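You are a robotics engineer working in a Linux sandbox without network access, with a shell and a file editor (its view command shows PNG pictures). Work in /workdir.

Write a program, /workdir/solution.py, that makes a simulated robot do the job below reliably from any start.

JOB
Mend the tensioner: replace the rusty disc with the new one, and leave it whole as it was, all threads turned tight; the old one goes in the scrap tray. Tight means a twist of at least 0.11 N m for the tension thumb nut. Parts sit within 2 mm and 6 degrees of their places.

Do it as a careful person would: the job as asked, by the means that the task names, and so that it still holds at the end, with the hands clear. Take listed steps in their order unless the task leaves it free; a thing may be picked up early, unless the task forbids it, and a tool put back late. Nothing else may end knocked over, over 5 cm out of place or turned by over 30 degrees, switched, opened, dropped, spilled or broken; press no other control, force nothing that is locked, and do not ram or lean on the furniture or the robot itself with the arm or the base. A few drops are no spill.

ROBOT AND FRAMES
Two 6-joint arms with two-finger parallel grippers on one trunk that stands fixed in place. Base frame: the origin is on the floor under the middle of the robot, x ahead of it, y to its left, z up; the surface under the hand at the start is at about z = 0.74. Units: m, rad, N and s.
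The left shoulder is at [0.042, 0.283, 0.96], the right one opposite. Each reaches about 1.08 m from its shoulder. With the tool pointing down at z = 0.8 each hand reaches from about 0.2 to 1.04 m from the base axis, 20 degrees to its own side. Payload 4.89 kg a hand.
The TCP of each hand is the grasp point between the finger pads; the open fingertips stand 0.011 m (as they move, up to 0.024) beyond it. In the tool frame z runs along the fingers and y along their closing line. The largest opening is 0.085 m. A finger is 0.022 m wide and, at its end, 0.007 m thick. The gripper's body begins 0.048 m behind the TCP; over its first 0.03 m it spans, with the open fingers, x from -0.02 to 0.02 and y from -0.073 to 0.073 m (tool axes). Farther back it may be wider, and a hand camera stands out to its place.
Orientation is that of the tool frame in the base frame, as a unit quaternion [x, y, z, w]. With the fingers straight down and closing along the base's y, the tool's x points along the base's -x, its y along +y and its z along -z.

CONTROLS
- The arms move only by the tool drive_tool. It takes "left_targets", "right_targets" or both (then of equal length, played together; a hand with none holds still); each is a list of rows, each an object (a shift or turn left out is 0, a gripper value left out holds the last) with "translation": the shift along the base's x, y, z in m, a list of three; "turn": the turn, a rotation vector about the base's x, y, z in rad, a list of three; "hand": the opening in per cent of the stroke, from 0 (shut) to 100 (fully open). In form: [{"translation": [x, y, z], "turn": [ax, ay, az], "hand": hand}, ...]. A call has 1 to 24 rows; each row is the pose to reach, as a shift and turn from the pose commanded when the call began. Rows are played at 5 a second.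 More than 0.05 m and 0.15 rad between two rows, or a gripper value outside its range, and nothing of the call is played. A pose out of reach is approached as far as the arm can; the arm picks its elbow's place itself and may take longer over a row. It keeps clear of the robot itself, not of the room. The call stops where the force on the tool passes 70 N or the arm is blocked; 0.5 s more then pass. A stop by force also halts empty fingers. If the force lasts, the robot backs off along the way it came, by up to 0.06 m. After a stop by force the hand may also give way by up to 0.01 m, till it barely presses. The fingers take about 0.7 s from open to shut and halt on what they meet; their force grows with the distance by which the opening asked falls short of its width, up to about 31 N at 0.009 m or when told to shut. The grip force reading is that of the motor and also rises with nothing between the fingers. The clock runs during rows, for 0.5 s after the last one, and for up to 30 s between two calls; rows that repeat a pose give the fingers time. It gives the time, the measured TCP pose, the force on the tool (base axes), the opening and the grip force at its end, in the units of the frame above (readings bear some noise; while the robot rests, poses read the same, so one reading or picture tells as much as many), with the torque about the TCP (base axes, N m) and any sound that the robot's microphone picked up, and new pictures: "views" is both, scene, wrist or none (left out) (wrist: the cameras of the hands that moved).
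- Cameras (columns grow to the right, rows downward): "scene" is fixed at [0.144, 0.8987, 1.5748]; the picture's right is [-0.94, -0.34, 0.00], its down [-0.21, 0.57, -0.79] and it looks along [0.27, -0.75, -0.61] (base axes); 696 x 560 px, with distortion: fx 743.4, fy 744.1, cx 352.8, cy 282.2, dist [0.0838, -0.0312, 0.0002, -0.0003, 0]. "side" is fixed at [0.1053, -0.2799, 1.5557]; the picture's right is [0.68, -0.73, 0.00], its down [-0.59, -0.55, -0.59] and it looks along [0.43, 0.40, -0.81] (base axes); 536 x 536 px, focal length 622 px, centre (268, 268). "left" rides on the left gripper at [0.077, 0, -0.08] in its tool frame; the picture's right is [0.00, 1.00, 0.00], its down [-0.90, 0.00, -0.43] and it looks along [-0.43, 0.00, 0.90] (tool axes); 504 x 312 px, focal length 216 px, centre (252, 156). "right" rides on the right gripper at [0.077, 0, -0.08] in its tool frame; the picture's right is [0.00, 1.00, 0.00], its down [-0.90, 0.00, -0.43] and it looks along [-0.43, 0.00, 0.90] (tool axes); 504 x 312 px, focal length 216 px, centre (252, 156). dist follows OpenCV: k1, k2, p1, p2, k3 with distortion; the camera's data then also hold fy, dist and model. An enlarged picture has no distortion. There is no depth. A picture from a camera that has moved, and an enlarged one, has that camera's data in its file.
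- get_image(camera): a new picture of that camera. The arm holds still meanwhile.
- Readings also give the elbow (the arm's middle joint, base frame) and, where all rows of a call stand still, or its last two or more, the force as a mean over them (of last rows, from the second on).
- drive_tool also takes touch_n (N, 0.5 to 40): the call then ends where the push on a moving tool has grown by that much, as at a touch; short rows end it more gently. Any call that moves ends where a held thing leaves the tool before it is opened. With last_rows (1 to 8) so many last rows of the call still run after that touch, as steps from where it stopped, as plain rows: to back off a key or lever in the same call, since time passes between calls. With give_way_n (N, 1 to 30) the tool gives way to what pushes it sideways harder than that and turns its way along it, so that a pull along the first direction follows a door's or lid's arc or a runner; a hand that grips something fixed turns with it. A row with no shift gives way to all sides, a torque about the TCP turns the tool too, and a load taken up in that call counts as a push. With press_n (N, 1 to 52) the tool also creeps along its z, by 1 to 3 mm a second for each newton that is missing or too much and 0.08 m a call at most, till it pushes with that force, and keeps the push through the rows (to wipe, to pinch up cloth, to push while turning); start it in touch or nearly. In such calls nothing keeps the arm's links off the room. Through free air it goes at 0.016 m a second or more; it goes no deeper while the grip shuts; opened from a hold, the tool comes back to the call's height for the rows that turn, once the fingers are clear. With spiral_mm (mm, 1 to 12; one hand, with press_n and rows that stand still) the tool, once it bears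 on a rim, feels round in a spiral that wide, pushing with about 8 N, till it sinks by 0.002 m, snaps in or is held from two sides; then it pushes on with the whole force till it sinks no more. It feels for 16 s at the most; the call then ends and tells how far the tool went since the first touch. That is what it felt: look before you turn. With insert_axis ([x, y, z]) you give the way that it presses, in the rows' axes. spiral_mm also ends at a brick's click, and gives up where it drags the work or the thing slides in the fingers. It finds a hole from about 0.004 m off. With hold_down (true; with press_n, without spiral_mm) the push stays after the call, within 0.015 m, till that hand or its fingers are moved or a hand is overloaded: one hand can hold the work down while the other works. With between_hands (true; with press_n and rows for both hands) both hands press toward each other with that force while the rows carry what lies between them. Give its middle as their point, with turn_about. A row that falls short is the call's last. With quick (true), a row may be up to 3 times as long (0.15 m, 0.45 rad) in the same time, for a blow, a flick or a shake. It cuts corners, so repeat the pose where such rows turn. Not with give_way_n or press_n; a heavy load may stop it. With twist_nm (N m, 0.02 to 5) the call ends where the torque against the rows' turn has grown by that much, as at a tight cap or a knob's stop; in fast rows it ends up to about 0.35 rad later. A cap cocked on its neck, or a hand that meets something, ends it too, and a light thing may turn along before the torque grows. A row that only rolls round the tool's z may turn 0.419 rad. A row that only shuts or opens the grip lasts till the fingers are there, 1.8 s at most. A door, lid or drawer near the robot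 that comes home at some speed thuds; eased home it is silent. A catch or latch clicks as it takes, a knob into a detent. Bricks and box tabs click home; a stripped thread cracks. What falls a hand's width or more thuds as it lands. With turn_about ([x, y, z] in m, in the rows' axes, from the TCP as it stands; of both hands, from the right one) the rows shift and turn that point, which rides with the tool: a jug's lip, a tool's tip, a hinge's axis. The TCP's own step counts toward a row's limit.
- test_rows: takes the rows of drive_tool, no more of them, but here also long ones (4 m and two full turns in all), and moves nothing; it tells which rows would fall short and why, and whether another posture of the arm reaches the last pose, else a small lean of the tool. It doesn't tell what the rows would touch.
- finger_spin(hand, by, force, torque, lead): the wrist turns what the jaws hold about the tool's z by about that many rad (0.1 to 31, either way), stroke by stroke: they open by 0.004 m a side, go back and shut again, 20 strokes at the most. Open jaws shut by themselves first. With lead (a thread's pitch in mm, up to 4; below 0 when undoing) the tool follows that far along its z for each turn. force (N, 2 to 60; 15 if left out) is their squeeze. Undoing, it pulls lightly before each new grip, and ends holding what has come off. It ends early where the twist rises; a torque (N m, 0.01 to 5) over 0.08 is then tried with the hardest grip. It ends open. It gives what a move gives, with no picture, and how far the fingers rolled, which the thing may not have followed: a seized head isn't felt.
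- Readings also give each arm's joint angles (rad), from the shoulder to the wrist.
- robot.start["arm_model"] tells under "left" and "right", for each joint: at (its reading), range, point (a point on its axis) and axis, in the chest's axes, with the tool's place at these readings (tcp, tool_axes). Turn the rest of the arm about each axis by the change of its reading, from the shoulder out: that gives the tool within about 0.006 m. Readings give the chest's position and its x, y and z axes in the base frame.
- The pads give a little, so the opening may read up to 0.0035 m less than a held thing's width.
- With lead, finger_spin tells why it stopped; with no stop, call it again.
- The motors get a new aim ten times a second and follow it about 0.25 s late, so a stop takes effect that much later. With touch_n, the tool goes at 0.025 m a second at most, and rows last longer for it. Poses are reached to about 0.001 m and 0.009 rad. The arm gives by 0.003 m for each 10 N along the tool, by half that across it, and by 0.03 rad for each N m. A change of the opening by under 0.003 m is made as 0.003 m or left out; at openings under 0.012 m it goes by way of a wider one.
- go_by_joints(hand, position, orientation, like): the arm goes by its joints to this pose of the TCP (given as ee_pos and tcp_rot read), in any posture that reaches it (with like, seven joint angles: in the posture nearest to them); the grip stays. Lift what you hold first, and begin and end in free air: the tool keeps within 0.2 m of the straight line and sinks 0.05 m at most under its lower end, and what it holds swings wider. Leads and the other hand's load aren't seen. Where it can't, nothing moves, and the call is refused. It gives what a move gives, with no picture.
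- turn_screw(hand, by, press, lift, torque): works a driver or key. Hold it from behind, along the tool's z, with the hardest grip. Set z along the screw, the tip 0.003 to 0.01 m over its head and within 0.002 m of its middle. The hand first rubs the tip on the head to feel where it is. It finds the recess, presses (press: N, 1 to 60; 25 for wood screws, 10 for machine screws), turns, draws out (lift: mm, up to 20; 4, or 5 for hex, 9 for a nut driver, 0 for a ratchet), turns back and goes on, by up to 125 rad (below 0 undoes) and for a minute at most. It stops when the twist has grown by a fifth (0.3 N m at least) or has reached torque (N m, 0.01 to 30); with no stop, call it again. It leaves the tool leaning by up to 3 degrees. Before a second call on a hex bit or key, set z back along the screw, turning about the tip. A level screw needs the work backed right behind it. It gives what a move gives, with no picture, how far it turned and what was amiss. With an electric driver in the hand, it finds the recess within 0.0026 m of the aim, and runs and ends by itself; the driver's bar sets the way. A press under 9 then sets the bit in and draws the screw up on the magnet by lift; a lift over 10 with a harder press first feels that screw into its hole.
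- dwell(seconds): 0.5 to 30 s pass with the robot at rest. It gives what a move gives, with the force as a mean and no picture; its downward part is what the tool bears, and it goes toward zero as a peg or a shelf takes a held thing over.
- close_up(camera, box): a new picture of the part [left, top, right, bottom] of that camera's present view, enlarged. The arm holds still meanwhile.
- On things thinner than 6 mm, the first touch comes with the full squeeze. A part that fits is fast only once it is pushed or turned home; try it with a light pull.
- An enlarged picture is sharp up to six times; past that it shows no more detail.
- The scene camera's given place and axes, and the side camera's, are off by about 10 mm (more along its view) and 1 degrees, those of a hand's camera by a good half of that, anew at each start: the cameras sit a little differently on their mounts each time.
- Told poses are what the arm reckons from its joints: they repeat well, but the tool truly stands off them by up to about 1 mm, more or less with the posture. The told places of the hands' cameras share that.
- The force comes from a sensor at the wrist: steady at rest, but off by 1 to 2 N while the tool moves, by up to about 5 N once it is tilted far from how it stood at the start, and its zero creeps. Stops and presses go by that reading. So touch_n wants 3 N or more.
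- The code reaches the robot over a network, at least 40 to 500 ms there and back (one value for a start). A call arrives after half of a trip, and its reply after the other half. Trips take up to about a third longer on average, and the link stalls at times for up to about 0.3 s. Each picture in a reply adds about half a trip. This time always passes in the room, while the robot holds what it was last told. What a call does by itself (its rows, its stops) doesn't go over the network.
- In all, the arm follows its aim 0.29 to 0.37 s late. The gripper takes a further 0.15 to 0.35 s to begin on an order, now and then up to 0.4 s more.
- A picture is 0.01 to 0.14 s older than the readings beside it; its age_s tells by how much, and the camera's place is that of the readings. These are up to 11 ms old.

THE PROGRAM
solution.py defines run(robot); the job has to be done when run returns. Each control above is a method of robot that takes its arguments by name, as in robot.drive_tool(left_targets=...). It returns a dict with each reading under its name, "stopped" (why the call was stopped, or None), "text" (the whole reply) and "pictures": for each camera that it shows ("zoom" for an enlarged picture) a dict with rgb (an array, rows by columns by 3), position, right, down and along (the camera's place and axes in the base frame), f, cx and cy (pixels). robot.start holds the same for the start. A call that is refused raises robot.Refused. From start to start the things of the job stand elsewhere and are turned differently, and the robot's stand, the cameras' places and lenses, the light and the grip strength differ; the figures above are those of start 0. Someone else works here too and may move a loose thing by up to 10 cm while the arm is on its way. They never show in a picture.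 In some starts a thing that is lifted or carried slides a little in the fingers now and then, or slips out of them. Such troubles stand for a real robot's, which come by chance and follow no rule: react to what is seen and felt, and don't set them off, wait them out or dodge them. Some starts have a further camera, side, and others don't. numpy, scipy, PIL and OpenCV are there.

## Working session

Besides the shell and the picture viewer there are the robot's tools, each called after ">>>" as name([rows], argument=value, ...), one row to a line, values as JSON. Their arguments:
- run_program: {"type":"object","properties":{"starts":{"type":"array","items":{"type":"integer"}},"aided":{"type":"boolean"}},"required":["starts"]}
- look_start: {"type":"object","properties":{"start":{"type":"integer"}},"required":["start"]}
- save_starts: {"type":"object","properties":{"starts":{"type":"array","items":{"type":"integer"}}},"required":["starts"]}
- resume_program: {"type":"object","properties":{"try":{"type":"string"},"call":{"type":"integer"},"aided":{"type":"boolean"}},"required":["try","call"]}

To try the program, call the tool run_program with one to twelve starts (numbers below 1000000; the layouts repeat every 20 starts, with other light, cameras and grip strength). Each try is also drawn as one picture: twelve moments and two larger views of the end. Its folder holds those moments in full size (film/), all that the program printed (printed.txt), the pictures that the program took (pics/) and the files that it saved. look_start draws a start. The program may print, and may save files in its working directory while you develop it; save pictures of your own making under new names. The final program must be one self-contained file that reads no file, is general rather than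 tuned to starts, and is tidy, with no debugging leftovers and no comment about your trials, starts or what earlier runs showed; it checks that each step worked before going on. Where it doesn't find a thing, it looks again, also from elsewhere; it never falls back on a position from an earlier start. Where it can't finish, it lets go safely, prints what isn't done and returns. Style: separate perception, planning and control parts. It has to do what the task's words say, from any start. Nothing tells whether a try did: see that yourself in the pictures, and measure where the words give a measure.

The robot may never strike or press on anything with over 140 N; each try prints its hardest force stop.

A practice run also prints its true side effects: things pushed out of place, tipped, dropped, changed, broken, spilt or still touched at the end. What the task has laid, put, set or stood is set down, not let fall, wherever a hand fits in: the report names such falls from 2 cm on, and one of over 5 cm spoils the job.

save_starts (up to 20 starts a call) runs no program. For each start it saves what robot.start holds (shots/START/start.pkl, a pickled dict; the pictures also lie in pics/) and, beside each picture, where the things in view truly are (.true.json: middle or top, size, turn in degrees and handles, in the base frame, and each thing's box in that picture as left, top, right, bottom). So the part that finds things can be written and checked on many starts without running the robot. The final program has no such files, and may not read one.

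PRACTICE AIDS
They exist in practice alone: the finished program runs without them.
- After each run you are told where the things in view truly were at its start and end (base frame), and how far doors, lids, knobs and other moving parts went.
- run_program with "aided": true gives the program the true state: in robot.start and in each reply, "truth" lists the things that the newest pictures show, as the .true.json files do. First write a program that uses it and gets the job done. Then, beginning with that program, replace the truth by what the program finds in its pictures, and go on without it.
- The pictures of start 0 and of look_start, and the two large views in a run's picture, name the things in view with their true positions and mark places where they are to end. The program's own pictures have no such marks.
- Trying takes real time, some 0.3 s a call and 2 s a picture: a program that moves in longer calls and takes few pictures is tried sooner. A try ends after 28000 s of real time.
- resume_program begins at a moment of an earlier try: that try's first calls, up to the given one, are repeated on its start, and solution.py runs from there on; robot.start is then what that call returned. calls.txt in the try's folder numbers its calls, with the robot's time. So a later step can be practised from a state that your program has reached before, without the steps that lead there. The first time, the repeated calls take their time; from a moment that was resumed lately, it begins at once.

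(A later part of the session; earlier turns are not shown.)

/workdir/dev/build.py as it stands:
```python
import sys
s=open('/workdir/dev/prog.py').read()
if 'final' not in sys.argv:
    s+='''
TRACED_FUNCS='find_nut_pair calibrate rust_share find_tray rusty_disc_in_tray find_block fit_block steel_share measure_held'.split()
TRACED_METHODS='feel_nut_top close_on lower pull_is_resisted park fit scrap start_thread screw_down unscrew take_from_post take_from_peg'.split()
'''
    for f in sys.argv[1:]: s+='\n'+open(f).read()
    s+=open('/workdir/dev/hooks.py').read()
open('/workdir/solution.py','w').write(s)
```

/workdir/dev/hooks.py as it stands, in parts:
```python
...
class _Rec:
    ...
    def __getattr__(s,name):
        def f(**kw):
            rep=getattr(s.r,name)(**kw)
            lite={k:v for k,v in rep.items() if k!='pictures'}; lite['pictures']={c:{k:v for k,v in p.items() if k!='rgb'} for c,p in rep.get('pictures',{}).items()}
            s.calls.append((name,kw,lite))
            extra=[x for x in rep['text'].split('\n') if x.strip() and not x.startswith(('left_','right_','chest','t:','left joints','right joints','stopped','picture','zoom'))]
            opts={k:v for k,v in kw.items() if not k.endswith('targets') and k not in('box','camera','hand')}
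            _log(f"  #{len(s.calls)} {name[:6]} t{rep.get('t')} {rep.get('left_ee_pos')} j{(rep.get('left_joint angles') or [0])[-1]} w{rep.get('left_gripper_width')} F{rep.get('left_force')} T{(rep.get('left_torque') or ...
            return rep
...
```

View /workdir/runs/011_start20/film.png

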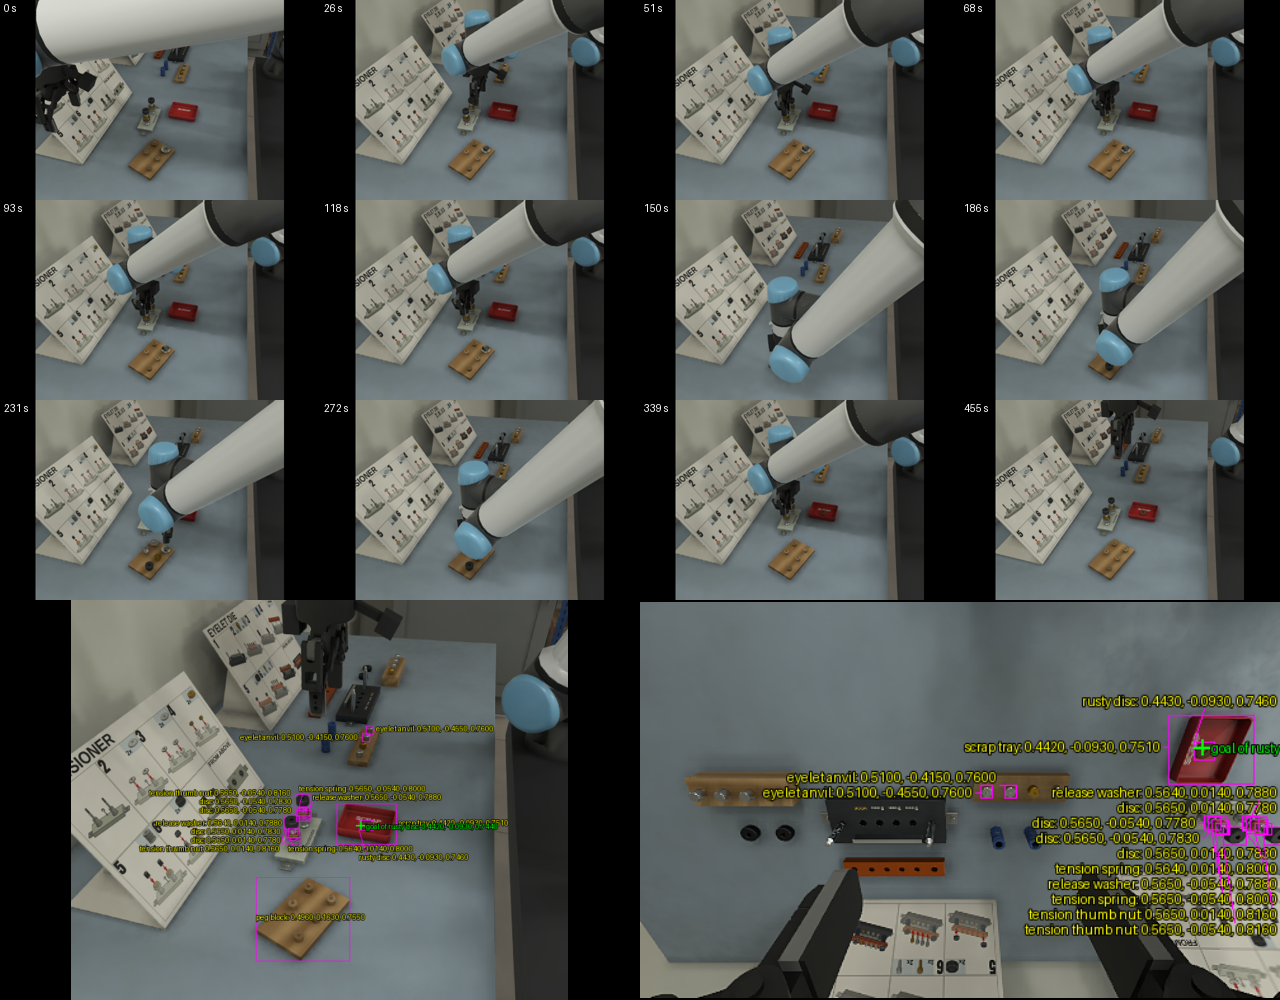

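```bash
cd /workdir && cut -c1-260 runs/011_start20/log.txt | sed -n 1,130p
```

```text
  #1 drive_ t3.0 [0.6421, 0.3169, 1.0392] j-0.054 w0.0852 F[0.1, -0.5, 0.1] T-0.01   
  #2 drive_ t5.5 [0.4797, 0.0502, 1.1001] j0.482 w0.0852 F[0.6, 0.0, -0.1] T0.01   
  #3 close_ tNone None j0 wNone FNone T0   ['1.00 times; it has an f, cx and cy of its own']
* find_nut_pair -> [[560.0, 12.0, 823.0], [560.0, -55.5, 823.0]]
  #4 drive_ t7.8 [0.56, -0.0213, 0.9595] j0.52 w0.0852 F[-0.2, 0.3, 0.5] T0.01   
  #5 close_ tNone None j0 wNone FNone T0   ['3.80 times; it has an f, cx and cy of its own']
  #6 drive_ t10.9 [0.5601, -0.0213, 0.9597] j-0.778 w0.0852 F[0.2, 0.1, -0.1] T0.01   
  #7 close_ tNone None j0 wNone FNone T0   ['2.42 times; it has an f, cx and cy of its own']
  #8 drive_ t15.7 [0.5602, -0.0213, 0.96] j1.822 w0.0852 F[0.2, 0.0, 0.4] T0.0   
  #9 close_ tNone None j0 wNone FNone T0   ['2.42 times; it has an f, cx and cy of its own']
* calibrate -> [([71.0, 2.3, -75.5] r[-20.1, -20.0, 88.3]) [[564.7, 14.0, 823.0], [565.0, -53.7, 823.0]] 0.8560]
  #10 drive_ t18.5 [0.5595, -0.0219, 0.8748] j1.822 w0.0852 F[0.0, 0.3, 0.5] T0.01   
  #11 close_ tNone None j0 wNone FNone T0   ['2.05 times; it has an f, cx and cy of its own']
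  #12 drive_ t23.3 [0.5603, -0.0219, 0.8751] j-0.778 w0.0852 F[0.2, -0.3, 0.6] T0.0   
  #13 close_ tNone None j0 wNone FNone T0   ['2.04 times; it has an f, cx and cy of its own']
  #14 drive_ t26.4 [0.5198, -0.0222, 0.8702] j0.557 w0.0852 F[1.0, -0.1, 0.0] T-0.01   
  #15 close_ tNone None j0 wNone FNone T0   ['3.50 times; it has an f, cx and cy of its own']
* calibrate -> [([71.4, 1.8, -75.7] r[-20.2, -20.0, 88.1]) [[564.5, 14.0, 823.0], [565.2, -53.8, 823.0]] 0.8875]
* rust_share -> 1.0000
* rust_share -> 0.0000
  #16 drive_ t30.9 [0.5645, 0.0139, 0.87] j0.469 w0.008 F[0.2, 0.0, 0.5] T0.02   
  #17 drive_ t33.6 [0.5644, 0.0139, 0.8469] j0.469 w0.008 F[0.0, 0.3, 1.0] T0.01 {'touch_n': 3} stopped in row 10 (left hand): the force on the tool changed by as much as was asked; the commanded pose now lies on the row's line, as far along as the tool go 
  #18 drive_ t34.7 [0.5645, 0.0139, 0.8498] j0.469 w0.008 F[0.9, 0.0, -0.2] T0.0   
  #19 drive_ t36.4 [0.5647, 0.014, 0.8469] j0.469 w0.008 F[0.1, 0.2, 0.8] T0.0 {'touch_n': 3} stopped in row 6 (left hand): the force on the tool changed by as much as was asked; the commanded pose now lies on the row's line, as far along as the tool got 
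  #20 drive_ t37.6 [0.5645, 0.0138, 0.8499] j0.469 w0.008 F[0.7, -0.1, -0.1] T0.01   
* feel_nut_top -> 0.8230
  #21 drive_ t38.9 [0.5649, 0.0138, 0.87] j0.469 w0.008 F[0.0, 0.0, 0.0] T-0.01   
  #22 drive_ t41.3 [0.4798, 0.0499, 1.0995] j0.482 w0.008 F[0.5, 0.1, 0.0] T0.0   
  #23 close_ tNone None j0 wNone FNone T0   ['1.00 times; it has an f, cx and cy of its own']
* find_block -> ([495.1, 162.9, 0.0] r[-0.0, -0.0, -109.4])
  #24 drive_ t42.6 [0.4798, 0.0498, 1.1004] j0.482 w0.008 F[0.4, 0.2, 0.4] T0.01   
  #25 close_ tNone None j0 wNone FNone T0   ['1.00 times; it has an f, cx and cy of its own']
* find_tray -> [444.2, -92.5, 744.0]
  #26 drive_ t45.0 [0.525, 0.1631, 0.8904] j0.251 w0.008 F[0.0, -0.1, 0.3] T0.01   
  #27 close_ tNone None j0 wNone FNone T0   ['1.62 times; it has an f, cx and cy of its own']
* find_block -> ([496.6, 163.2, 0.0] r[-0.0, -0.0, -109.3])
* fit_block -> [([496.5, 163.3, -0.3] r[-0.0, -0.0, -109.3]) 0.8163]
* steel_share -> 0.0000
* steel_share -> 0.0000
* steel_share -> 0.0000
* steel_share -> 0.0000
* steel_share -> 1.0000
  #28 drive_ t46.9 [0.5646, 0.0136, 0.8697] j0.471 w0.0352 F[0.2, -0.1, -0.1] T-0.01   
  #29 drive_ t48.1 [0.5647, 0.0139, 0.8546] j0.471 w0.0352 F[0.4, 0.0, 0.8] T0.0   
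  #30 drive_ t50.0 [0.5648, 0.0144, 0.8291] j0.469 w0.0352 F[0.7, 0.2, 1.0] T0.01 {'touch_n': 6}  
  #31 drive_ t51.4 [0.5647, 0.0141, 0.8291] j0.469 w0.026 F[0.7, -1.9, 0.3] T0.0   
* close_on thumb nut -> True
  #32 drive_ t52.7 [0.5647, 0.0141, 0.8291] j0.469 w0.0356 F[0.7, 0.7, 0.6] T0.0   
  #33 drive_ t55.2 [0.5647, 0.014, 0.829] j-2.847 w0.0356 F[0.6, 0.2, 0.2] T0.0   
  #34 drive_ t56.6 [0.5648, 0.0141, 0.8291] j-2.848 w0.0256 F[1.0, -0.6, 0.3] T-0.05   
  #35 drive_ t60.1 [0.565, 0.0141, 0.8301] j2.85 w0.0252 F[0.5, -0.2, 0.9] T-0.02   
  #36 drive_ t61.6 [0.565, 0.0142, 0.8301] j2.85 w0.0252 F[-0.5, 0.1, -0.7] T-0.01 {'touch_n': 5} stopped in row 5 (left hand): the force on the tool changed by as much as was asked; the commanded pose now lies on the row's line, as far along as the tool got 
  #37 drive_ t62.8 [0.565, 0.0142, 0.8301] j2.85 w0.0252 F[0.4, 0.0, 0.2] T-0.01   
* pull_is_resisted -> True
  #38 drive_ t64.1 [0.565, 0.0141, 0.8301] j2.85 w0.0352 F[0.3, 0.1, 0.2] T-0.01   
  #39 drive_ t67.7 [0.5651, 0.014, 0.8302] j-2.847 w0.0352 F[0.8, 0.2, 0.3] T-0.01   
  #40 drive_ t69.2 [0.5651, 0.014, 0.8303] j-2.847 w0.0252 F[0.8, -0.8, 0.5] T-0.03   
  #41 drive_ t72.7 [0.5651, 0.014, 0.8313] j2.85 w0.0252 F[1.0, 0.3, 1.0] T-0.02   
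  #42 drive_ t74.2 [0.5651, 0.014, 0.8313] j2.848 w0.0252 F[0.1, -0.7, -0.9] T-0.02 {'touch_n': 5} stopped in row 5 (left hand): the force on the tool changed by as much as was asked; the commanded pose now lies on the row's line, as far along as the tool got 
  #43 drive_ t75.4 [0.5651, 0.014, 0.8313] j2.848 w0.0252 F[0.7, -1.8, 0.1] T-0.02   
* pull_is_resisted -> True
  #44 drive_ t76.7 [0.5651, 0.014, 0.8313] j2.85 w0.0348 F[0.7, 0.1, 0.5] T-0.01   
  #45 drive_ t80.3 [0.565, 0.0139, 0.8312] j-2.85 w0.0348 F[0.7, 0.1, 0.0] T0.01   
  #46 drive_ t81.7 [0.565, 0.014, 0.8313] j-2.85 w0.0248 F[1.0, 0.8, 0.4] T0.01   
  #47 drive_ t85.3 [0.565, 0.0142, 0.8321] j2.852 w0.0248 F[0.8, 0.3, 0.1] T-0.01   
  #48 drive_ t87.0 [0.565, 0.0142, 0.8321] j2.852 w0.0248 F[0.1, 0.3, -1.4] T0.0 {'touch_n': 5} stopped in row 5 (left hand): the force on the tool changed by as much as was asked; the commanded pose now lies on the row's line, as far along as the tool got 
  #49 drive_ t88.1 [0.565, 0.0142, 0.8321] j2.852 w0.0248 F[0.1, 0.1, -0.3] T0.0   
* pull_is_resisted -> True
  #50 drive_ t89.2 [0.565, 0.0142, 0.8321] j2.852 w0.0356 F[0.6, 0.5, 0.1] T0.0   
  #51 drive_ t92.8 [0.5649, 0.014, 0.8322] j-2.85 w0.0356 F[0.3, 0.0, 0.6] T-0.01   
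  #52 drive_ t94.1 [0.565, 0.0142, 0.8323] j-2.85 w0.0248 F[1.1, 1.6, 0.8] T0.01   
  #53 drive_ t97.8 [0.5649, 0.014, 0.8333] j2.848 w0.0248 F[0.3, 0.4, 0.2] T-0.02   
  #54 drive_ t99.3 [0.5649, 0.014, 0.8333] j2.85 w0.0248 F[0.6, 0.2, -0.8] T-0.01 {'touch_n': 5} stopped in row 5 (left hand): the force on the tool changed by as much as was asked; the commanded pose now lies on the row's line, as far along as the tool got 
  #55 drive_ t100.5 [0.5649, 0.014, 0.8333] j2.85 w0.0248 F[0.5, -0.2, 0.3] T-0.01   
* pull_is_resisted -> True
  #56 drive_ t101.8 [0.5649, 0.014, 0.8333] j2.85 w0.0356 F[0.6, 0.3, 0.2] T0.0   
  #57 drive_ t105.3 [0.5649, 0.014, 0.8333] j-2.852 w0.0356 F[0.8, 0.5, 0.1] T0.01   
  #58 drive_ t106.9 [0.5649, 0.014, 0.8334] j-2.852 w0.0252 F[0.9, 0.3, 0.1] T0.02   
  #59 drive_ t110.4 [0.5647, 0.0141, 0.8344] j2.847 w0.0252 F[1.3, 0.2, 0.5] T-0.02   
  #60 drive_ t112.0 [0.5647, 0.0141, 0.8344] j2.847 w0.0248 F[0.8, 0.3, -1.3] T0.01 {'touch_n': 5} stopped in row 5 (left hand): the force on the tool changed by as much as was asked; the commanded pose now lies on the row's line, as far along as the tool got 
  #61 drive_ t113.2 [0.5647, 0.0141, 0.8344] j2.848 w0.0248 F[0.9, 0.1, 0.1] T0.01   
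* pull_is_resisted -> True
  #62 drive_ t114.5 [0.5647, 0.0141, 0.8344] j2.848 w0.0348 F[1.3, -0.1, 0.1] T0.0   
  #63 drive_ t118.1 [0.5647, 0.014, 0.8341] j-2.848 w0.0348 F[0.6, 0.1, 0.2] T0.0   
  #64 drive_ t119.4 [0.5647, 0.014, 0.8342] j-2.85 w0.0252 F[0.5, 0.2, 0.5] T0.0   
  #65 drive_ t123.0 [0.565, 0.0141, 0.835] j2.847 w0.0252 F[0.8, 0.1, 0.4] T-0.02   
  #66 drive_ t124.5 [0.565, 0.0141, 0.835] j2.847 w0.0252 F[0.1, 0.6, -1.0] T-0.01 {'touch_n': 5} stopped in row 5 (left hand): the force on the tool changed by as much as was asked; the commanded pose now lies on the row's line, as far along as the tool got 
  #67 drive_ t125.6 [0.565, 0.0141, 0.835] j2.847 w0.0252 F[0.8, 0.1, -0.1] T0.0   
* pull_is_resisted -> True
  #68 drive_ t126.9 [0.565, 0.0141, 0.835] j2.847 w0.0348 F[0.7, 0.0, 0.0] T0.0   
  #69 drive_ t130.5 [0.5651, 0.014, 0.835] j-2.848 w0.0348 F[0.6, 0.1, 0.2] T0.01   
  #70 drive_ t132.0 [0.5651, 0.014, 0.8351] j-2.848 w0.0256 F[0.4, 0.4, 0.3] T0.01   
  #71 drive_ t135.6 [0.5651, 0.0139, 0.8355] j2.854 w0.0256 F[0.4, 0.1, -0.2] T0.01   
  #72 drive_ t137.5 [0.5652, 0.0139, 0.8409] j2.852 w0.0256 F[1.2, -0.1, -0.3] T0.0 {'touch_n': 5}  
* pull_is_resisted -> False
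  #73 drive_ t138.8 [0.5648, 0.014, 0.8698] j2.852 w0.0256 F[1.1, 0.2, 0.1] T0.01   
  #74 drive_ t141.0 [0.5647, 0.0141, 0.8701] j0.003 w0.0256 F[1.2, -0.1, 0.1] T0.0   
* unscrew thumb nut -> None
  #75 drive_ t142.7 [0.5264, 0.1629, 0.8904] j0.25 w0.0256 F[0.6, -0.1, -0.4] T0.0   
  #76 close_ tNone None j0 wNone FNone T0   ['1.62 times; it has an f, cx and cy of its own']
* find_block -> ([496.6, 163.0, 0.0] r[-0.0, -0.0, -109.2])
* fit_block -> [([496.7, 163.0, -0.3] r[-0.0, -0.0, -109.3]) 0.8979]
  #77 drive_ t144.6 [0.4888, 0.2138, 0.8398] j0.609 w0.0256 F[1.2, -0.1, 0.9] T-0.01   
  #78 close_ tNone None j0 wNone FNone T0   ['1.36 times; it has an f, cx and cy of its own']
* fit_block -> [([496.8, 163.7, -0.2] r[-0.0, -0.0, -109.2]) 0.6136]
  #79 close_ tNone None j0 wNone FNone T0   ['3.13 times; it has an f, cx and cy of its own']
* measure_held thumb nut -> [([-0.3, -0.1, 21.0] r[0.0, 179.8, 0.0]) 0.8236]
  #80 drive_ t146.4 [0.4882, 0.2131, 0.7953] j0.609 w0.0256 F[1.0, 0.0, 0.3] T0.01   
  #81 drive_ t148.3 [0.4889, 0.2136, 0.7829] j0.609 w0.0256 F[1.2, 0.0, 1.3] T0.02 {'touch_n': 4} stopped in row 5 (left hand): the force on the tool changed by as much as was asked; the commanded pose now lies on the row's line, as far along as the tool got 
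* lower -> 0.7619
  #82 drive_ t149.6 [0.4888, 0.2136, 0.7828] j0.609 w0.0352 F[0.9, -0.5, 1.0] T0.02   
  #83 drive_ t151.6 [0.4889, 0.2136, 0.8699] j0.609 w0.0352 F[0.8, 0.4, 0.1] T0.0   
* park thumb nut -> None
  #84 drive_ t153.7 [0.5645, 0.014, 0.8697] j0.468 w0.0252 F[0.3, 0.3, 0.2] T0.0   
  #85 drive_ t154.9 [0.5645, 0.014, 0.8364] j0.469 w0.0252 F[0.6, 0.0, 0.8] T0.01   
  #86 drive_ t156.6 [0.5644, 0.0139, 0.8155] j0.469 w0.0252 F[0.4, 0.2, 0.8] T0.02 {'touch_n': 6}  
  #87 drive_ t158.0 [0.5644, 0.0139, 0.8154] j0.468 w0.016 F[0.4, 0.3, 0.6] T0.02   
* close_on spring -> True
  #88 drive_ t159.6 [0.5644, 0.014, 0.8698] j0.469 w0.016 F[1.0, 0.4, 0.1] T0.0   
* take_from_post spring -> None
  #89 drive_ t161.3 [0.5263, 0.1625, 0.8898] j0.251 w0.016 F[0.7, -0.9, 0.1] T0.0   
  #90 close_ tNone None j0 wNone FNone T0   ['1.61 times; it has an f, cx and cy of its own']
* find_block -> ([496.5, 163.0, 0.0] r[-0.0, -0.0, -109.3])
* fit_block -> [([496.4, 163.1, -0.3] r[-0.0, -0.0, -109.3]) 0.9355]
  #91 drive_ t163.2 [0.519, 0.1551, 0.8403] j0.714 w0.016 F[1.0, 0.2, 0.9] T0.01   
  #92 close_ tNone None j0 wNone FNone T0   ['1.37 times; it has an f, cx and cy of its own']
* fit_block -> [([496.6, 163.5, -0.3] r[-0.0, -0.0, -109.3]) 0.7747]
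  #93 close_ tNone None j0 wNone FNone T0   ['3.25 times; it has an f, cx and cy of its own']
* measure_held spring -> [([-0.8, -0.1, 24.8] r[-0.0, -179.9, -0.0]) 0.8978]
  #94 drive_ t165.0 [0.5186, 0.1555, 0.7985] j0.712 w0.016 F[1.2, -0.1, 0.7] T0.01   
```

```bash
cd /workdir && sed -i 's/(rep.get(.stopped.) or ..)\[:160\]/(rep.get("stopped") or "").replace("the force on the tool changed by as much as was asked","touch").split("; the commanded")[0][:160]/; s/if x.strip() and not/if x.strip() and "an f, cx" not in x and not/' dev/hooks.py && sed 's/(left hand): the force on the tool.*//' runs/011_start20/log.txt | grep -v close_\ t | cut -c1-300 | sed -n 118,330p
```

```text
  #97 drive_ t170.0 [0.5186, 0.1554, 0.8701] j0.714 w0.0248 F[0.7, 0.5, 0.1] T-0.01   
* park spring -> None
  #98 drive_ t171.8 [0.5639, 0.0137, 0.87] j0.476 w0.0328 F[0.7, 0.6, 0.6] T0.0   
  #99 drive_ t172.9 [0.5646, 0.0139, 0.8303] j0.476 w0.0328 F[0.8, 0.0, 1.0] T0.01   
  #100 drive_ t174.7 [0.5647, 0.014, 0.8091] j0.476 w0.0328 F[0.7, 0.6, 0.4] T0.01 {'touch_n': 6}  
  #101 drive_ t176.0 [0.5647, 0.014, 0.8092] j0.476 w0.024 F[0.5, 0.6, 1.0] T0.01   
* close_on washer -> True
  #102 drive_ t177.7 [0.5647, 0.0139, 0.8702] j0.476 w0.024 F[0.6, 0.2, -0.1] T0.0   
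* take_from_post washer -> None
  #103 drive_ t179.5 [0.5261, 0.1627, 0.8904] j0.248 w0.024 F[0.3, 0.3, 0.1] T0.01   
* find_block -> ([496.4, 163.1, 0.0] r[-0.0, -0.0, -109.1])
* fit_block -> [([496.5, 163.2, -0.3] r[-0.0, -0.0, -109.3]) 0.9382]
  #105 drive_ t181.4 [0.4745, 0.1712, 0.8395] j0.707 w0.024 F[0.7, 0.7, 0.1] T0.0   
* fit_block -> [([496.6, 163.9, -0.3] r[-0.0, -0.0, -109.2]) 0.7046]
* measure_held washer -> [([-1.0, -0.1, 24.7] r[0.0, 179.7, 0.0]) 0.9427]
  #108 drive_ t183.1 [0.4729, 0.1708, 0.7987] j0.707 w0.024 F[0.9, 0.4, 0.8] T0.02   
  #109 drive_ t185.1 [0.4731, 0.1708, 0.7863] j0.707 w0.024 F[0.7, 0.1, 0.8] T0.02 {'touch_n': 4} stopped in row 5 
* lower -> 0.7616
  #110 drive_ t186.4 [0.473, 0.1708, 0.7863] j0.707 w0.0328 F[0.4, 0.5, 0.9] T0.02   
  #111 drive_ t188.4 [0.4727, 0.1708, 0.8701] j0.707 w0.0328 F[0.8, 0.4, -0.1] T0.01   
* park washer -> None
  #112 drive_ t190.3 [0.564, 0.0138, 0.8698] j0.475 w0.0388 F[1.0, 0.4, 0.2] T0.01   
  #113 drive_ t191.7 [0.565, 0.0143, 0.8261] j0.473 w0.0388 F[0.5, 0.8, 0.4] T0.01   
  #114 drive_ t193.4 [0.565, 0.0144, 0.8032] j0.473 w0.0388 F[0.3, 0.0, 0.3] T0.02 {'touch_n': 6}  
  #115 drive_ t194.8 [0.565, 0.0144, 0.8032] j0.464 w0.03 F[0.9, -0.1, 0.5] T0.02   
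* close_on upper disc -> True
  #116 drive_ t196.5 [0.565, 0.0143, 0.8701] j0.464 w0.03 F[0.6, 0.5, 0.2] T0.0   
* take_from_post upper disc -> None
  #117 drive_ t198.2 [0.5262, 0.1631, 0.8894] j0.248 w0.03 F[0.5, 0.1, 0.0] T0.01   
* find_block -> ([496.6, 163.3, 0.0] r[-0.0, -0.0, -109.2])
* fit_block -> [([496.5, 163.4, -0.5] r[-0.0, -0.0, -109.3]) 0.9528]
  #119 drive_ t200.1 [0.504, 0.1129, 0.8404] j0.805 w0.03 F[0.1, 0.4, 0.2] T0.02   
* fit_block -> [([495.8, 162.7, 0.3] r[-0.0, -0.0, -109.3]) 0.7617]
* measure_held upper disc -> [([-0.5, -0.0, 23.2] r[0.0, 179.5, 0.0]) 0.8782]
  #122 drive_ t201.9 [0.5042, 0.113, 0.7973] j0.801 w0.03 F[0.5, 0.3, 0.4] T0.01   
  #123 drive_ t203.8 [0.5045, 0.1132, 0.7849] j0.801 w0.03 F[0.3, 0.1, 1.0] T0.01 {'touch_n': 4} stopped in row 5 
* lower -> 0.7617
  #124 drive_ t205.2 [0.5045, 0.1132, 0.7849] j0.801 w0.0388 F[0.4, 0.2, 0.7] T0.01   
  #125 drive_ t207.1 [0.5041, 0.1132, 0.8699] j0.801 w0.0388 F[0.6, 0.4, -0.1] T0.01   
* park upper disc -> None
  #126 drive_ t208.8 [0.5649, 0.0137, 0.8699] j0.469 w0.0388 F[0.8, 0.2, 0.7] T0.02   
  #127 drive_ t210.2 [0.5648, 0.0136, 0.821] j0.471 w0.0388 F[0.6, 0.7, 0.2] T0.01   
  #128 drive_ t211.9 [0.5648, 0.0139, 0.7965] j0.471 w0.0388 F[0.9, 0.5, 0.4] T0.02 {'touch_n': 6}  
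  #129 drive_ t213.3 [0.5648, 0.0139, 0.7966] j0.471 w0.03 F[0.6, 0.4, 1.2] T0.02   
* close_on rusty disc -> True
  #130 drive_ t215.0 [0.5643, 0.0141, 0.87] j0.471 w0.03 F[0.8, 0.7, -0.2] T0.0   
* take_from_post rusty disc -> None
  #131 drive_ t216.7 [0.4739, -0.092, 0.8893] j0.688 w0.03 F[0.6, 0.4, 0.2] T0.01   
* find_tray -> [442.8, -93.2, 744.0]
  #133 drive_ t218.4 [0.4424, -0.0928, 0.7998] j0.721 w0.03 F[0.6, 0.7, 0.3] T0.02   
  #134 drive_ t221.8 [0.443, -0.0932, 0.7673] j0.721 w0.03 F[0.6, -0.1, 1.6] T0.03 {'touch_n': 4} stopped in row 13 
  #135 drive_ t223.1 [0.4429, -0.0932, 0.7673] j0.721 w0.0388 F[0.6, -0.5, 0.9] T0.03   
  #136 drive_ t225.2 [0.4428, -0.0932, 0.8701] j0.721 w0.0388 F[0.6, 0.6, 0.5] T0.01   
  #137 drive_ t226.4 [0.4728, -0.0935, 0.8901] j0.689 w0.0388 F[0.5, 0.5, 0.6] T0.01   
* find_tray -> [442.8, -93.2, 744.0]
* rusty_disc_in_tray -> True
* scrap rusty disc -> None
  #139 drive_ t228.9 [0.5266, 0.1636, 0.89] j0.25 w0.0388 F[1.0, 0.7, 0.3] T0.01   
* find_block -> ([496.5, 163.4, 0.0] r[-0.0, -0.0, -109.3])
* fit_block -> [([496.5, 163.5, -0.3] r[-0.0, -0.0, -109.3]) 0.9871]
  #141 drive_ t230.8 [0.4592, 0.1287, 0.8398] j0.799 w0.0388 F[1.1, 0.2, 1.0] T0.01   
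* fit_block -> [([494.7, 163.4, 0.9] r[-0.0, -0.0, -109.3]) 0.7534]
  #143 drive_ t232.1 [0.4584, 0.1293, 0.8071] j0.798 w0.0388 F[0.8, 0.9, 0.7] T0.02   
  #144 drive_ t233.8 [0.4596, 0.129, 0.7825] j0.798 w0.0388 F[0.7, 0.4, 0.6] T0.01 {'touch_n': 6}  
  #145 drive_ t235.2 [0.4596, 0.129, 0.7826] j0.798 w0.0296 F[0.7, 0.2, 1.1] T0.02   
* close_on new disc -> True
  #146 drive_ t237.1 [0.459, 0.129, 0.8701] j0.798 w0.0296 F[0.7, 0.7, 0.1] T0.0   
* take_from_peg new disc -> None
  #147 drive_ t238.8 [0.5645, 0.0139, 0.8701] j0.471 w0.0296 F[0.9, 0.4, 0.8] T0.0   
* measure_held new disc -> [([0.5, -0.1, 20.6] r[-0.0, -179.7, -0.0]) 0.8274]
  #149 drive_ t240.3 [0.5648, 0.0142, 0.8404] j0.471 w0.0296 F[1.0, 0.1, 0.9] T0.02   
  #150 drive_ t244.3 [0.5653, 0.0139, 0.796] j0.471 w0.0288 F[0.7, 0.6, 1.2] T0.03 {'touch_n': 4} stopped in row 15 
* lower -> 0.7754
  #151 drive_ t245.6 [0.5653, 0.0139, 0.796] j0.471 w0.0396 F[0.8, 0.3, 0.8] T0.02   
  #152 drive_ t247.4 [0.5651, 0.0143, 0.8703] j0.471 w0.0396 F[1.1, 0.9, 0.2] T0.02   
* fit new disc -> None
  #153 drive_ t249.1 [0.5266, 0.1631, 0.89] j0.251 w0.0396 F[0.9, 0.1, 0.4] T0.01   
* find_block -> ([496.5, 163.2, 0.0] r[-0.0, -0.0, -109.2])
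* fit_block -> [([496.6, 163.2, -0.4] r[-0.0, -0.0, -109.2]) 0.9667]
  #155 drive_ t251.0 [0.5041, 0.1127, 0.8398] j0.799 w0.0396 F[1.0, 0.7, 0.9] T0.03   
* fit_block -> [([495.9, 162.7, 0.4] r[-0.0, -0.0, -109.4]) 0.7806]
  #157 drive_ t252.3 [0.5043, 0.1128, 0.8068] j0.799 w0.0396 F[0.6, 0.9, 1.1] T0.01   
  #158 drive_ t254.0 [0.5045, 0.1127, 0.7824] j0.799 w0.0396 F[0.6, 0.2, 0.6] T0.01 {'touch_n': 6}  
  #159 drive_ t255.4 [0.5045, 0.1127, 0.7824] j0.799 w0.03 F[0.3, 0.2, 1.0] T0.01   
* close_on upper disc -> True
  #160 drive_ t257.3 [0.5043, 0.1125, 0.8702] j0.799 w0.03 F[0.8, 0.0, 0.4] T0.01   
* take_from_peg upper disc -> None
  #161 drive_ t259.1 [0.5646, 0.0138, 0.8703] j0.468 w0.0288 F[0.8, 0.5, 0.5] T0.0   
* measure_held upper disc -> [([-0.6, -0.0, 19.8] r[0.0, 178.8, 0.0]) 0.8528]
  #163 drive_ t260.5 [0.5644, 0.014, 0.8391] j0.464 w0.0288 F[0.5, 0.5, 1.1] T0.01   
  #164 drive_ t263.9 [0.5648, 0.014, 0.8025] j0.464 w0.0288 F[0.9, 0.4, 0.6] T0.0 {'touch_n': 4}  
* lower -> 0.7827
  #165 drive_ t265.2 [0.5647, 0.014, 0.8025] j0.464 w0.0396 F[1.0, 0.2, 0.7] T0.0   
  #166 drive_ t267.1 [0.5644, 0.0141, 0.8702] j0.464 w0.0396 F[0.4, 0.5, 0.3] T0.01   
* fit upper disc -> None
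  #167 drive_ t268.8 [0.5269, 0.1633, 0.8894] j0.244 w0.0396 F[0.9, 0.3, 0.8] T0.01   
* find_block -> ([496.6, 163.2, 0.0] r[-0.0, -0.0, -109.3])
* fit_block -> [([496.5, 163.3, -0.3] r[-0.0, -0.0, -109.3]) 0.9441]
  #169 drive_ t270.8 [0.4739, 0.1709, 0.8401] j0.71 w0.0336 F[1.0, 0.7, 0.9] T0.01   
* fit_block -> [([496.3, 163.8, -0.1] r[-0.0, -0.0, -109.1]) 0.7207]
  #171 drive_ t272.0 [0.4737, 0.1719, 0.807] j0.709 w0.0336 F[0.6, 0.5, 1.0] T0.02   
  #172 drive_ t273.8 [0.4738, 0.1714, 0.7821] j0.709 w0.0336 F[0.8, 0.2, 1.1] T0.02 {'touch_n': 6}  
  #173 drive_ t275.1 [0.4737, 0.1714, 0.782] j0.709 w0.024 F[0.6, 0.1, 1.2] T0.02   
* close_on washer -> True
  #174 drive_ t277.0 [0.4738, 0.1712, 0.8701] j0.709 w0.024 F[1.1, 0.4, 0.4] T0.0   
* take_from_peg washer -> None
  #175 drive_ t279.0 [0.564, 0.0135, 0.8695] j0.475 w0.024 F[0.4, 0.6, 0.5] T0.01   
* measure_held washer -> [([-0.4, -0.1, 20.7] r[0.0, 179.9, 0.0]) 0.9491]
  #177 drive_ t280.4 [0.564, 0.0145, 0.8404] j0.473 w0.024 F[0.5, 0.8, 0.5] T0.02   
  #178 drive_ t281.9 [0.5647, 0.0143, 0.8341] j0.473 w0.024 F[1.1, 0.2, -0.3] T0.01 {'touch_n': 4} stopped in row 5 
  #179 drive_ t284.4 [0.565, 0.0141, 0.8087] j0.473 w0.024 F[1.2, 0.9, 2.3] T0.02 {'touch_n': 6}  
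* lower -> 0.7880
  #180 drive_ t285.8 [0.5646, 0.0141, 0.8086] j0.475 w0.0336 F[0.7, -0.1, 1.1] T0.01   
  #181 drive_ t287.5 [0.5643, 0.0138, 0.8705] j0.475 w0.0336 F[0.4, 0.1, 0.5] T0.01   
* fit washer -> None
  #182 drive_ t289.2 [0.5262, 0.1628, 0.8902] j0.246 w0.0336 F[0.5, 0.3, 0.8] T0.02   
* find_block -> ([496.6, 163.1, 0.0] r[-0.0, -0.0, -109.3])
* fit_block -> [([496.5, 163.2, -0.3] r[-0.0, -0.0, -109.3]) 0.9318]
  #184 drive_ t291.1 [0.5189, 0.1552, 0.8402] j0.717 w0.0244 F[0.4, 0.6, 0.9] T0.02   
* fit_block -> [([496.5, 163.4, -0.3] r[-0.0, -0.0, -109.3]) 0.7750]
  #186 drive_ t292.4 [0.5188, 0.155, 0.8074] j0.717 w0.0244 F[1.0, 0.4, 1.0] T0.02   
  #187 drive_ t294.1 [0.5189, 0.1551, 0.7863] j0.717 w0.0244 F[0.7, 0.6, 1.2] T0.01 {'touch_n': 6}  
  #188 drive_ t295.7 [0.5189, 0.1551, 0.7863] j0.717 w0.016 F[0.7, 0.4, 1.2] T0.01   
* close_on spring -> True
  #189 drive_ t297.6 [0.5195, 0.155, 0.8696] j0.716 w0.016 F[0.3, 0.5, 0.1] T0.0   
* take_from_peg spring -> None
  #190 drive_ t299.4 [0.5649, 0.0137, 0.87] j0.473 w0.016 F[0.8, 0.9, 0.6] T0.01   
* measure_held spring -> [([-0.5, -0.1, 24.2] r[-0.0, -179.9, -0.0]) 0.9122]
  #192 drive_ t300.8 [0.5642, 0.0141, 0.844] j0.468 w0.016 F[0.4, 0.1, 0.7] T0.0   
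  #193 drive_ t303.5 [0.5642, 0.0139, 0.815] j0.468 w0.016 F[0.5, 0.2, 1.7] T0.02 {'touch_n': 4}  
* lower -> 0.7908
  #194 drive_ t304.9 [0.5642, 0.0139, 0.815] j0.468 w0.0248 F[0.4, 0.6, 0.6] T0.02   
  #195 drive_ t306.4 [0.5636, 0.0148, 0.8698] j0.468 w0.0248 F[0.8, 0.6, 0.5] T0.0   
* fit spring -> None
  #196 drive_ t308.2 [0.5262, 0.1632, 0.8904] j0.246 w0.0248 F[0.6, -0.1, 1.1] T0.01   
* find_block -> ([496.6, 163.1, 0.0] r[-0.0, -0.0, -109.1])
* fit_block -> [([496.7, 163.1, -0.3] r[-0.0, -0.0, -109.3]) 0.9160]
  #198 drive_ t310.1 [0.4885, 0.2141, 0.8396] j0.609 w0.0348 F[0.7, 0.3, 1.3] T0.03   
* fit_block -> [([496.9, 163.8, -0.3] r[-0.0, -0.0, -109.3]) 0.6818]
  #200 drive_ t311.3 [0.489, 0.2138, 0.807] j0.611 w0.0348 F[0.5, -0.3, 1.4] T0.02   
  #201 drive_ t313.1 [0.489, 0.2134, 0.782] j0.613 w0.0348 F[0.9, 0.3, 1.0] T0.02 {'touch_n': 6}  
  #202 drive_ t314.6 [0.489, 0.2133, 0.782] j0.613 w0.0256 F[0.5, 0.2, 0.8] T0.02   
* close_on thumb nut -> True
  #203 drive_ t316.6 [0.4891, 0.2129, 0.8702] j0.613 w0.0256 F[0.3, 0.1, 0.4] T0.01   
* take_from_peg thumb nut -> None
  #204 drive_ t318.7 [0.5638, 0.0133, 0.8703] j0.476 w0.0256 F[0.8, 1.0, 0.9] T0.01   
* measure_held thumb nut -> [([-0.2, -0.0, 20.2] r[-0.0, -179.8, -0.0]) 0.8281]
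  #206 drive_ t320.9 [0.5647, 0.0137, 0.87] j2.841 w0.0252 F[0.6, 0.4, 0.6] T0.01   
* measure_held thumb nut -> [([-0.3, -0.1, 20.3] r[0.0, 179.8, 0.0]) 0.7724]
  #208 drive_ t322.3 [0.5644, 0.0139, 0.84] j2.841 w0.0252 F[0.5, 0.4, 0.5] T0.02   
  #209 drive_ t323.8 [0.5647, 0.0142, 0.835] j2.841 w0.0252 F[0.8, 0.3, 1.3] T0.03 {'touch_n': 4} stopped in row 3 
* lower -> 0.8147
  #210 drive_ t329.5 [0.5649, 0.0139, 0.8345] j-0.005 w0.0252 F[2.6, 1.7, 5.2] T0.03 {'press_n': 5, 'twist_nm': 0.08, 'turn_about': [-7.664621518044257e-05, 0.00019022154151749834, -0.01950165734307574]}  
  #211 drive_ t334.6 [0.5647, 0.0141, 0.8341] j-2.859 w0.0252 F[5.1, -1.1, 2.9] T0.03 {'press_n': 5, 'twist_nm': 0.08, 'turn_about': [-0.0003589551194511653, 6.495472358120785e-05, -0.019000000000000017]}  
  #212 drive_ t336.3 [0.5647, 0.0142, 0.8341] j-2.862 w0.0252 F[1.7, 1.2, 1.1] T0.03 {'touch_n': 5} stopped in row 6 
  #213 drive_ t337.4 [0.5646, 0.0141, 0.8341] j-2.85 w0.0252 F[3.8, 2.1, 0.3] T0.04   
* pull_is_resisted -> True
* start_thread thumb nut -> None
  #214 drive_ t338.8 [0.5635, 0.0138, 0.8342] j-2.85 w0.0348 F[0.7, 0.9, 0.8] T0.02   
  #215 drive_ t340.1 [0.5637, 0.0143, 0.8553] j-2.85 w0.0348 F[0.7, 0.5, 0.0] T0.01   
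  #216 drive_ t342.2 [0.5636, 0.0144, 0.8553] j-0.003 w0.0348 F[0.8, 0.4, 0.8] T0.02   
  #217 drive_ t344.0 [0.5641, 0.0145, 0.855] j0.469 w0.0348 F[0.7, 0.5, 1.1] T0.02   
  #218 drive_ t345.1 [0.5639, 0.0142, 0.8349] j0.469 w0.0348 F[0.8, 0.3, 0.7] T0.04   
  #219 drive_ t346.1 [0.5639, 0.0142, 0.835] j0.469 w0.0348 F[0.9, 0.1, 0.8] T0.03   
  #220 drive_ t348.0 [0.5639, 0.0142, 0.8351] j2.85 w0.0348 F[0.6, 0.5, 1.1] T0.02   
  #221 drive_ t349.6 [0.5643, 0.0145, 0.8352] j2.852 w0.0248 F[2.2, 1.8, 1.5] T0.03   
  #222 drive_ t353.1 [0.5641, 0.0142, 0.8343] j-2.855 w0.0248 F[1.5, 2.3, 3.4] T0.02 {'twist_nm': 0.1}  
  #223 drive_ t354.4 [0.5638, 0.0142, 0.834] j-2.848 w0.0356 F[0.8, 0.8, 0.5] T0.02   
  #224 drive_ t358.0 [0.5638, 0.0142, 0.8341] j2.848 w0.0356 F[0.7, 0.7, 1.0] T0.02   
  #225 drive_ t359.3 [0.5642, 0.0146, 0.8342] j2.85 w0.0248 F[2.4, 2.6, 0.9] T0.0   
  #226 drive_ t363.2 [0.5644, 0.0143, 0.8334] j-2.848 w0.0248 F[1.0, 1.4, 0.5] T0.03 {'twist_nm': 0.1}  
  #227 drive_ t364.6 [0.5644, 0.0143, 0.8334] j-2.85 w0.0356 F[1.0, 0.0, 0.3] T0.02   
  #228 drive_ t368.1 [0.5641, 0.0142, 0.833] j2.848 w0.0356 F[1.2, 1.0, 0.7] T0.02   
  #229 drive_ t369.7 [0.5646, 0.0147, 0.8332] j2.848 w0.0248 F[2.5, 3.0, 1.0] T0.01   
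  #230 drive_ t373.2 [0.5644, 0.0142, 0.8323] j-2.852 w0.0248 F[0.2, 1.6, 1.1] T0.05 {'twist_nm': 0.1}  
  #231 drive_ t374.5 [0.5644, 0.0142, 0.8323] j-2.854 w0.0348 F[1.1, 1.1, 1.2] T0.03   
  #232 drive_ t378.1 [0.5643, 0.0142, 0.8322] j2.852 w0.0348 F[0.3, 0.7, 0.9] T-0.01   
  #233 drive_ t379.4 [0.5646, 0.0145, 0.8323] j2.852 w0.0252 F[1.7, 2.2, 1.9] T0.01   
  #234 drive_ t383.8 [0.5645, 0.0139, 0.8312] j-2.843 w0.0252 F[3.2, 2.7, 1.1] T0.03 {'twist_nm': 0.1}  
  #235 drive_ t385.1 [0.5636, 0.014, 0.8313] j-2.845 w0.0348 F[0.8, 0.9, 0.6] T0.03   
  #236 drive_ t387.2 [0.5636, 0.0141, 0.8313] j-0.002 w0.0348 F[1.1, 0.3, 0.5] T0.02   
  #237 drive_ t388.8 [0.5638, 0.0147, 0.8312] j-0.002 w0.0256 F[2.4, 2.9, 1.2] T0.02   
  #238 finger t437.6 [0.565, 0.014, 0.8299] j-0.162 w0.0384 F[0.9, 1.2, 1.2] T0.02 {'by': 14, 'lead': 1.0, 'force': 20, 'torque': 0.18} the twist at the wrist rose to the torque asked for ['fingers rolled: 9.233', 'strokes: 6']
  #239 drive_ t439.2 [0.565, 0.014, 0.8299] j-0.162 w0.0356 F[1.1, 1.1, 0.9] T0.02   
  #240 drive_ t440.7 [0.5651, 0.0138, 0.8703] j-0.162 w0.0356 F[0.9, 1.1, 0.8] T0.01   
  #241 drive_ t441.8 [0.5651, 0.0138, 0.8703] j0.002 w0.0356 F[0.8, 1.4, 0.4] T0.01   
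  #242 drive_ t443.5 [0.5642, 0.0135, 0.8693] j0.475 w0.0072 F[0.9, 1.4, 0.9] T0.01   
  #243 drive_ t446.2 [0.5648, 0.0138, 0.8467] j0.473 w0.0072 F[0.5, 1.1, 1.5] T0.02 {'touch_n': 3} stopped in row 11 
  #244 drive_ t447.3 [0.5648, 0.0139, 0.85] j0.473 w0.0072 F[1.0, 1.2, 0.8] T0.02   
  #245 drive_ t449.0 [0.5652, 0.0138, 0.847] j0.473 w0.0072 F[1.1, 0.8, 1.4] T0.01 {'touch_n': 3} stopped in row 6 
  #246 drive_ t450.2 [0.5652, 0.0137, 0.8498] j0.473 w0.0072 F[1.4, 1.2, 0.5] T0.02   
* feel_nut_top -> 0.8231
* screw_down -> None
  #247 drive_ t451.9 [0.5647, 0.014, 0.92] j0.473 w0.0072 F[0.5, 1.3, 0.2] T-0.01   
  #248 drive_ t453.1 [0.5646, 0.014, 0.92] j0.0 w0.0072 F[0.4, 1.2, 0.8] T0.0   
  #249 drive_ t455.2 [0.4804, 0.0505, 1.1] j0.482 w0.0852 F[0.7, 1.0, 0.1] T0.0   
```

```bash
cd /workdir && python3 dev/build.py && grep -n "stopped" dev/hooks.py | cut -c1-420
```

```text
23:            extra=[x for x in rep['text'].split('\n') if x.strip() and "an f, cx" not in x and not x.startswith(('left_','right_','chest','t:','left joints','right joints','stopped','picture','zoom'))]
25:            _log(f"  #{len(s.calls)} {name[:6]} t{rep.get('t')} {rep.get('left_ee_pos')} j{(rep.get('left_joint angles') or [0])[-1]} w{rep.get('left_gripper_width')} F{rep.get('left_force')} T{(rep.get('left_torque') or [0])[-1]}",opts or '',(rep.get("stopped") or "").replace("the force on the tool changed by as much as was asked","touch").split("; the commanded")[0][:160],[e[:200] for e in extra] or '')
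```

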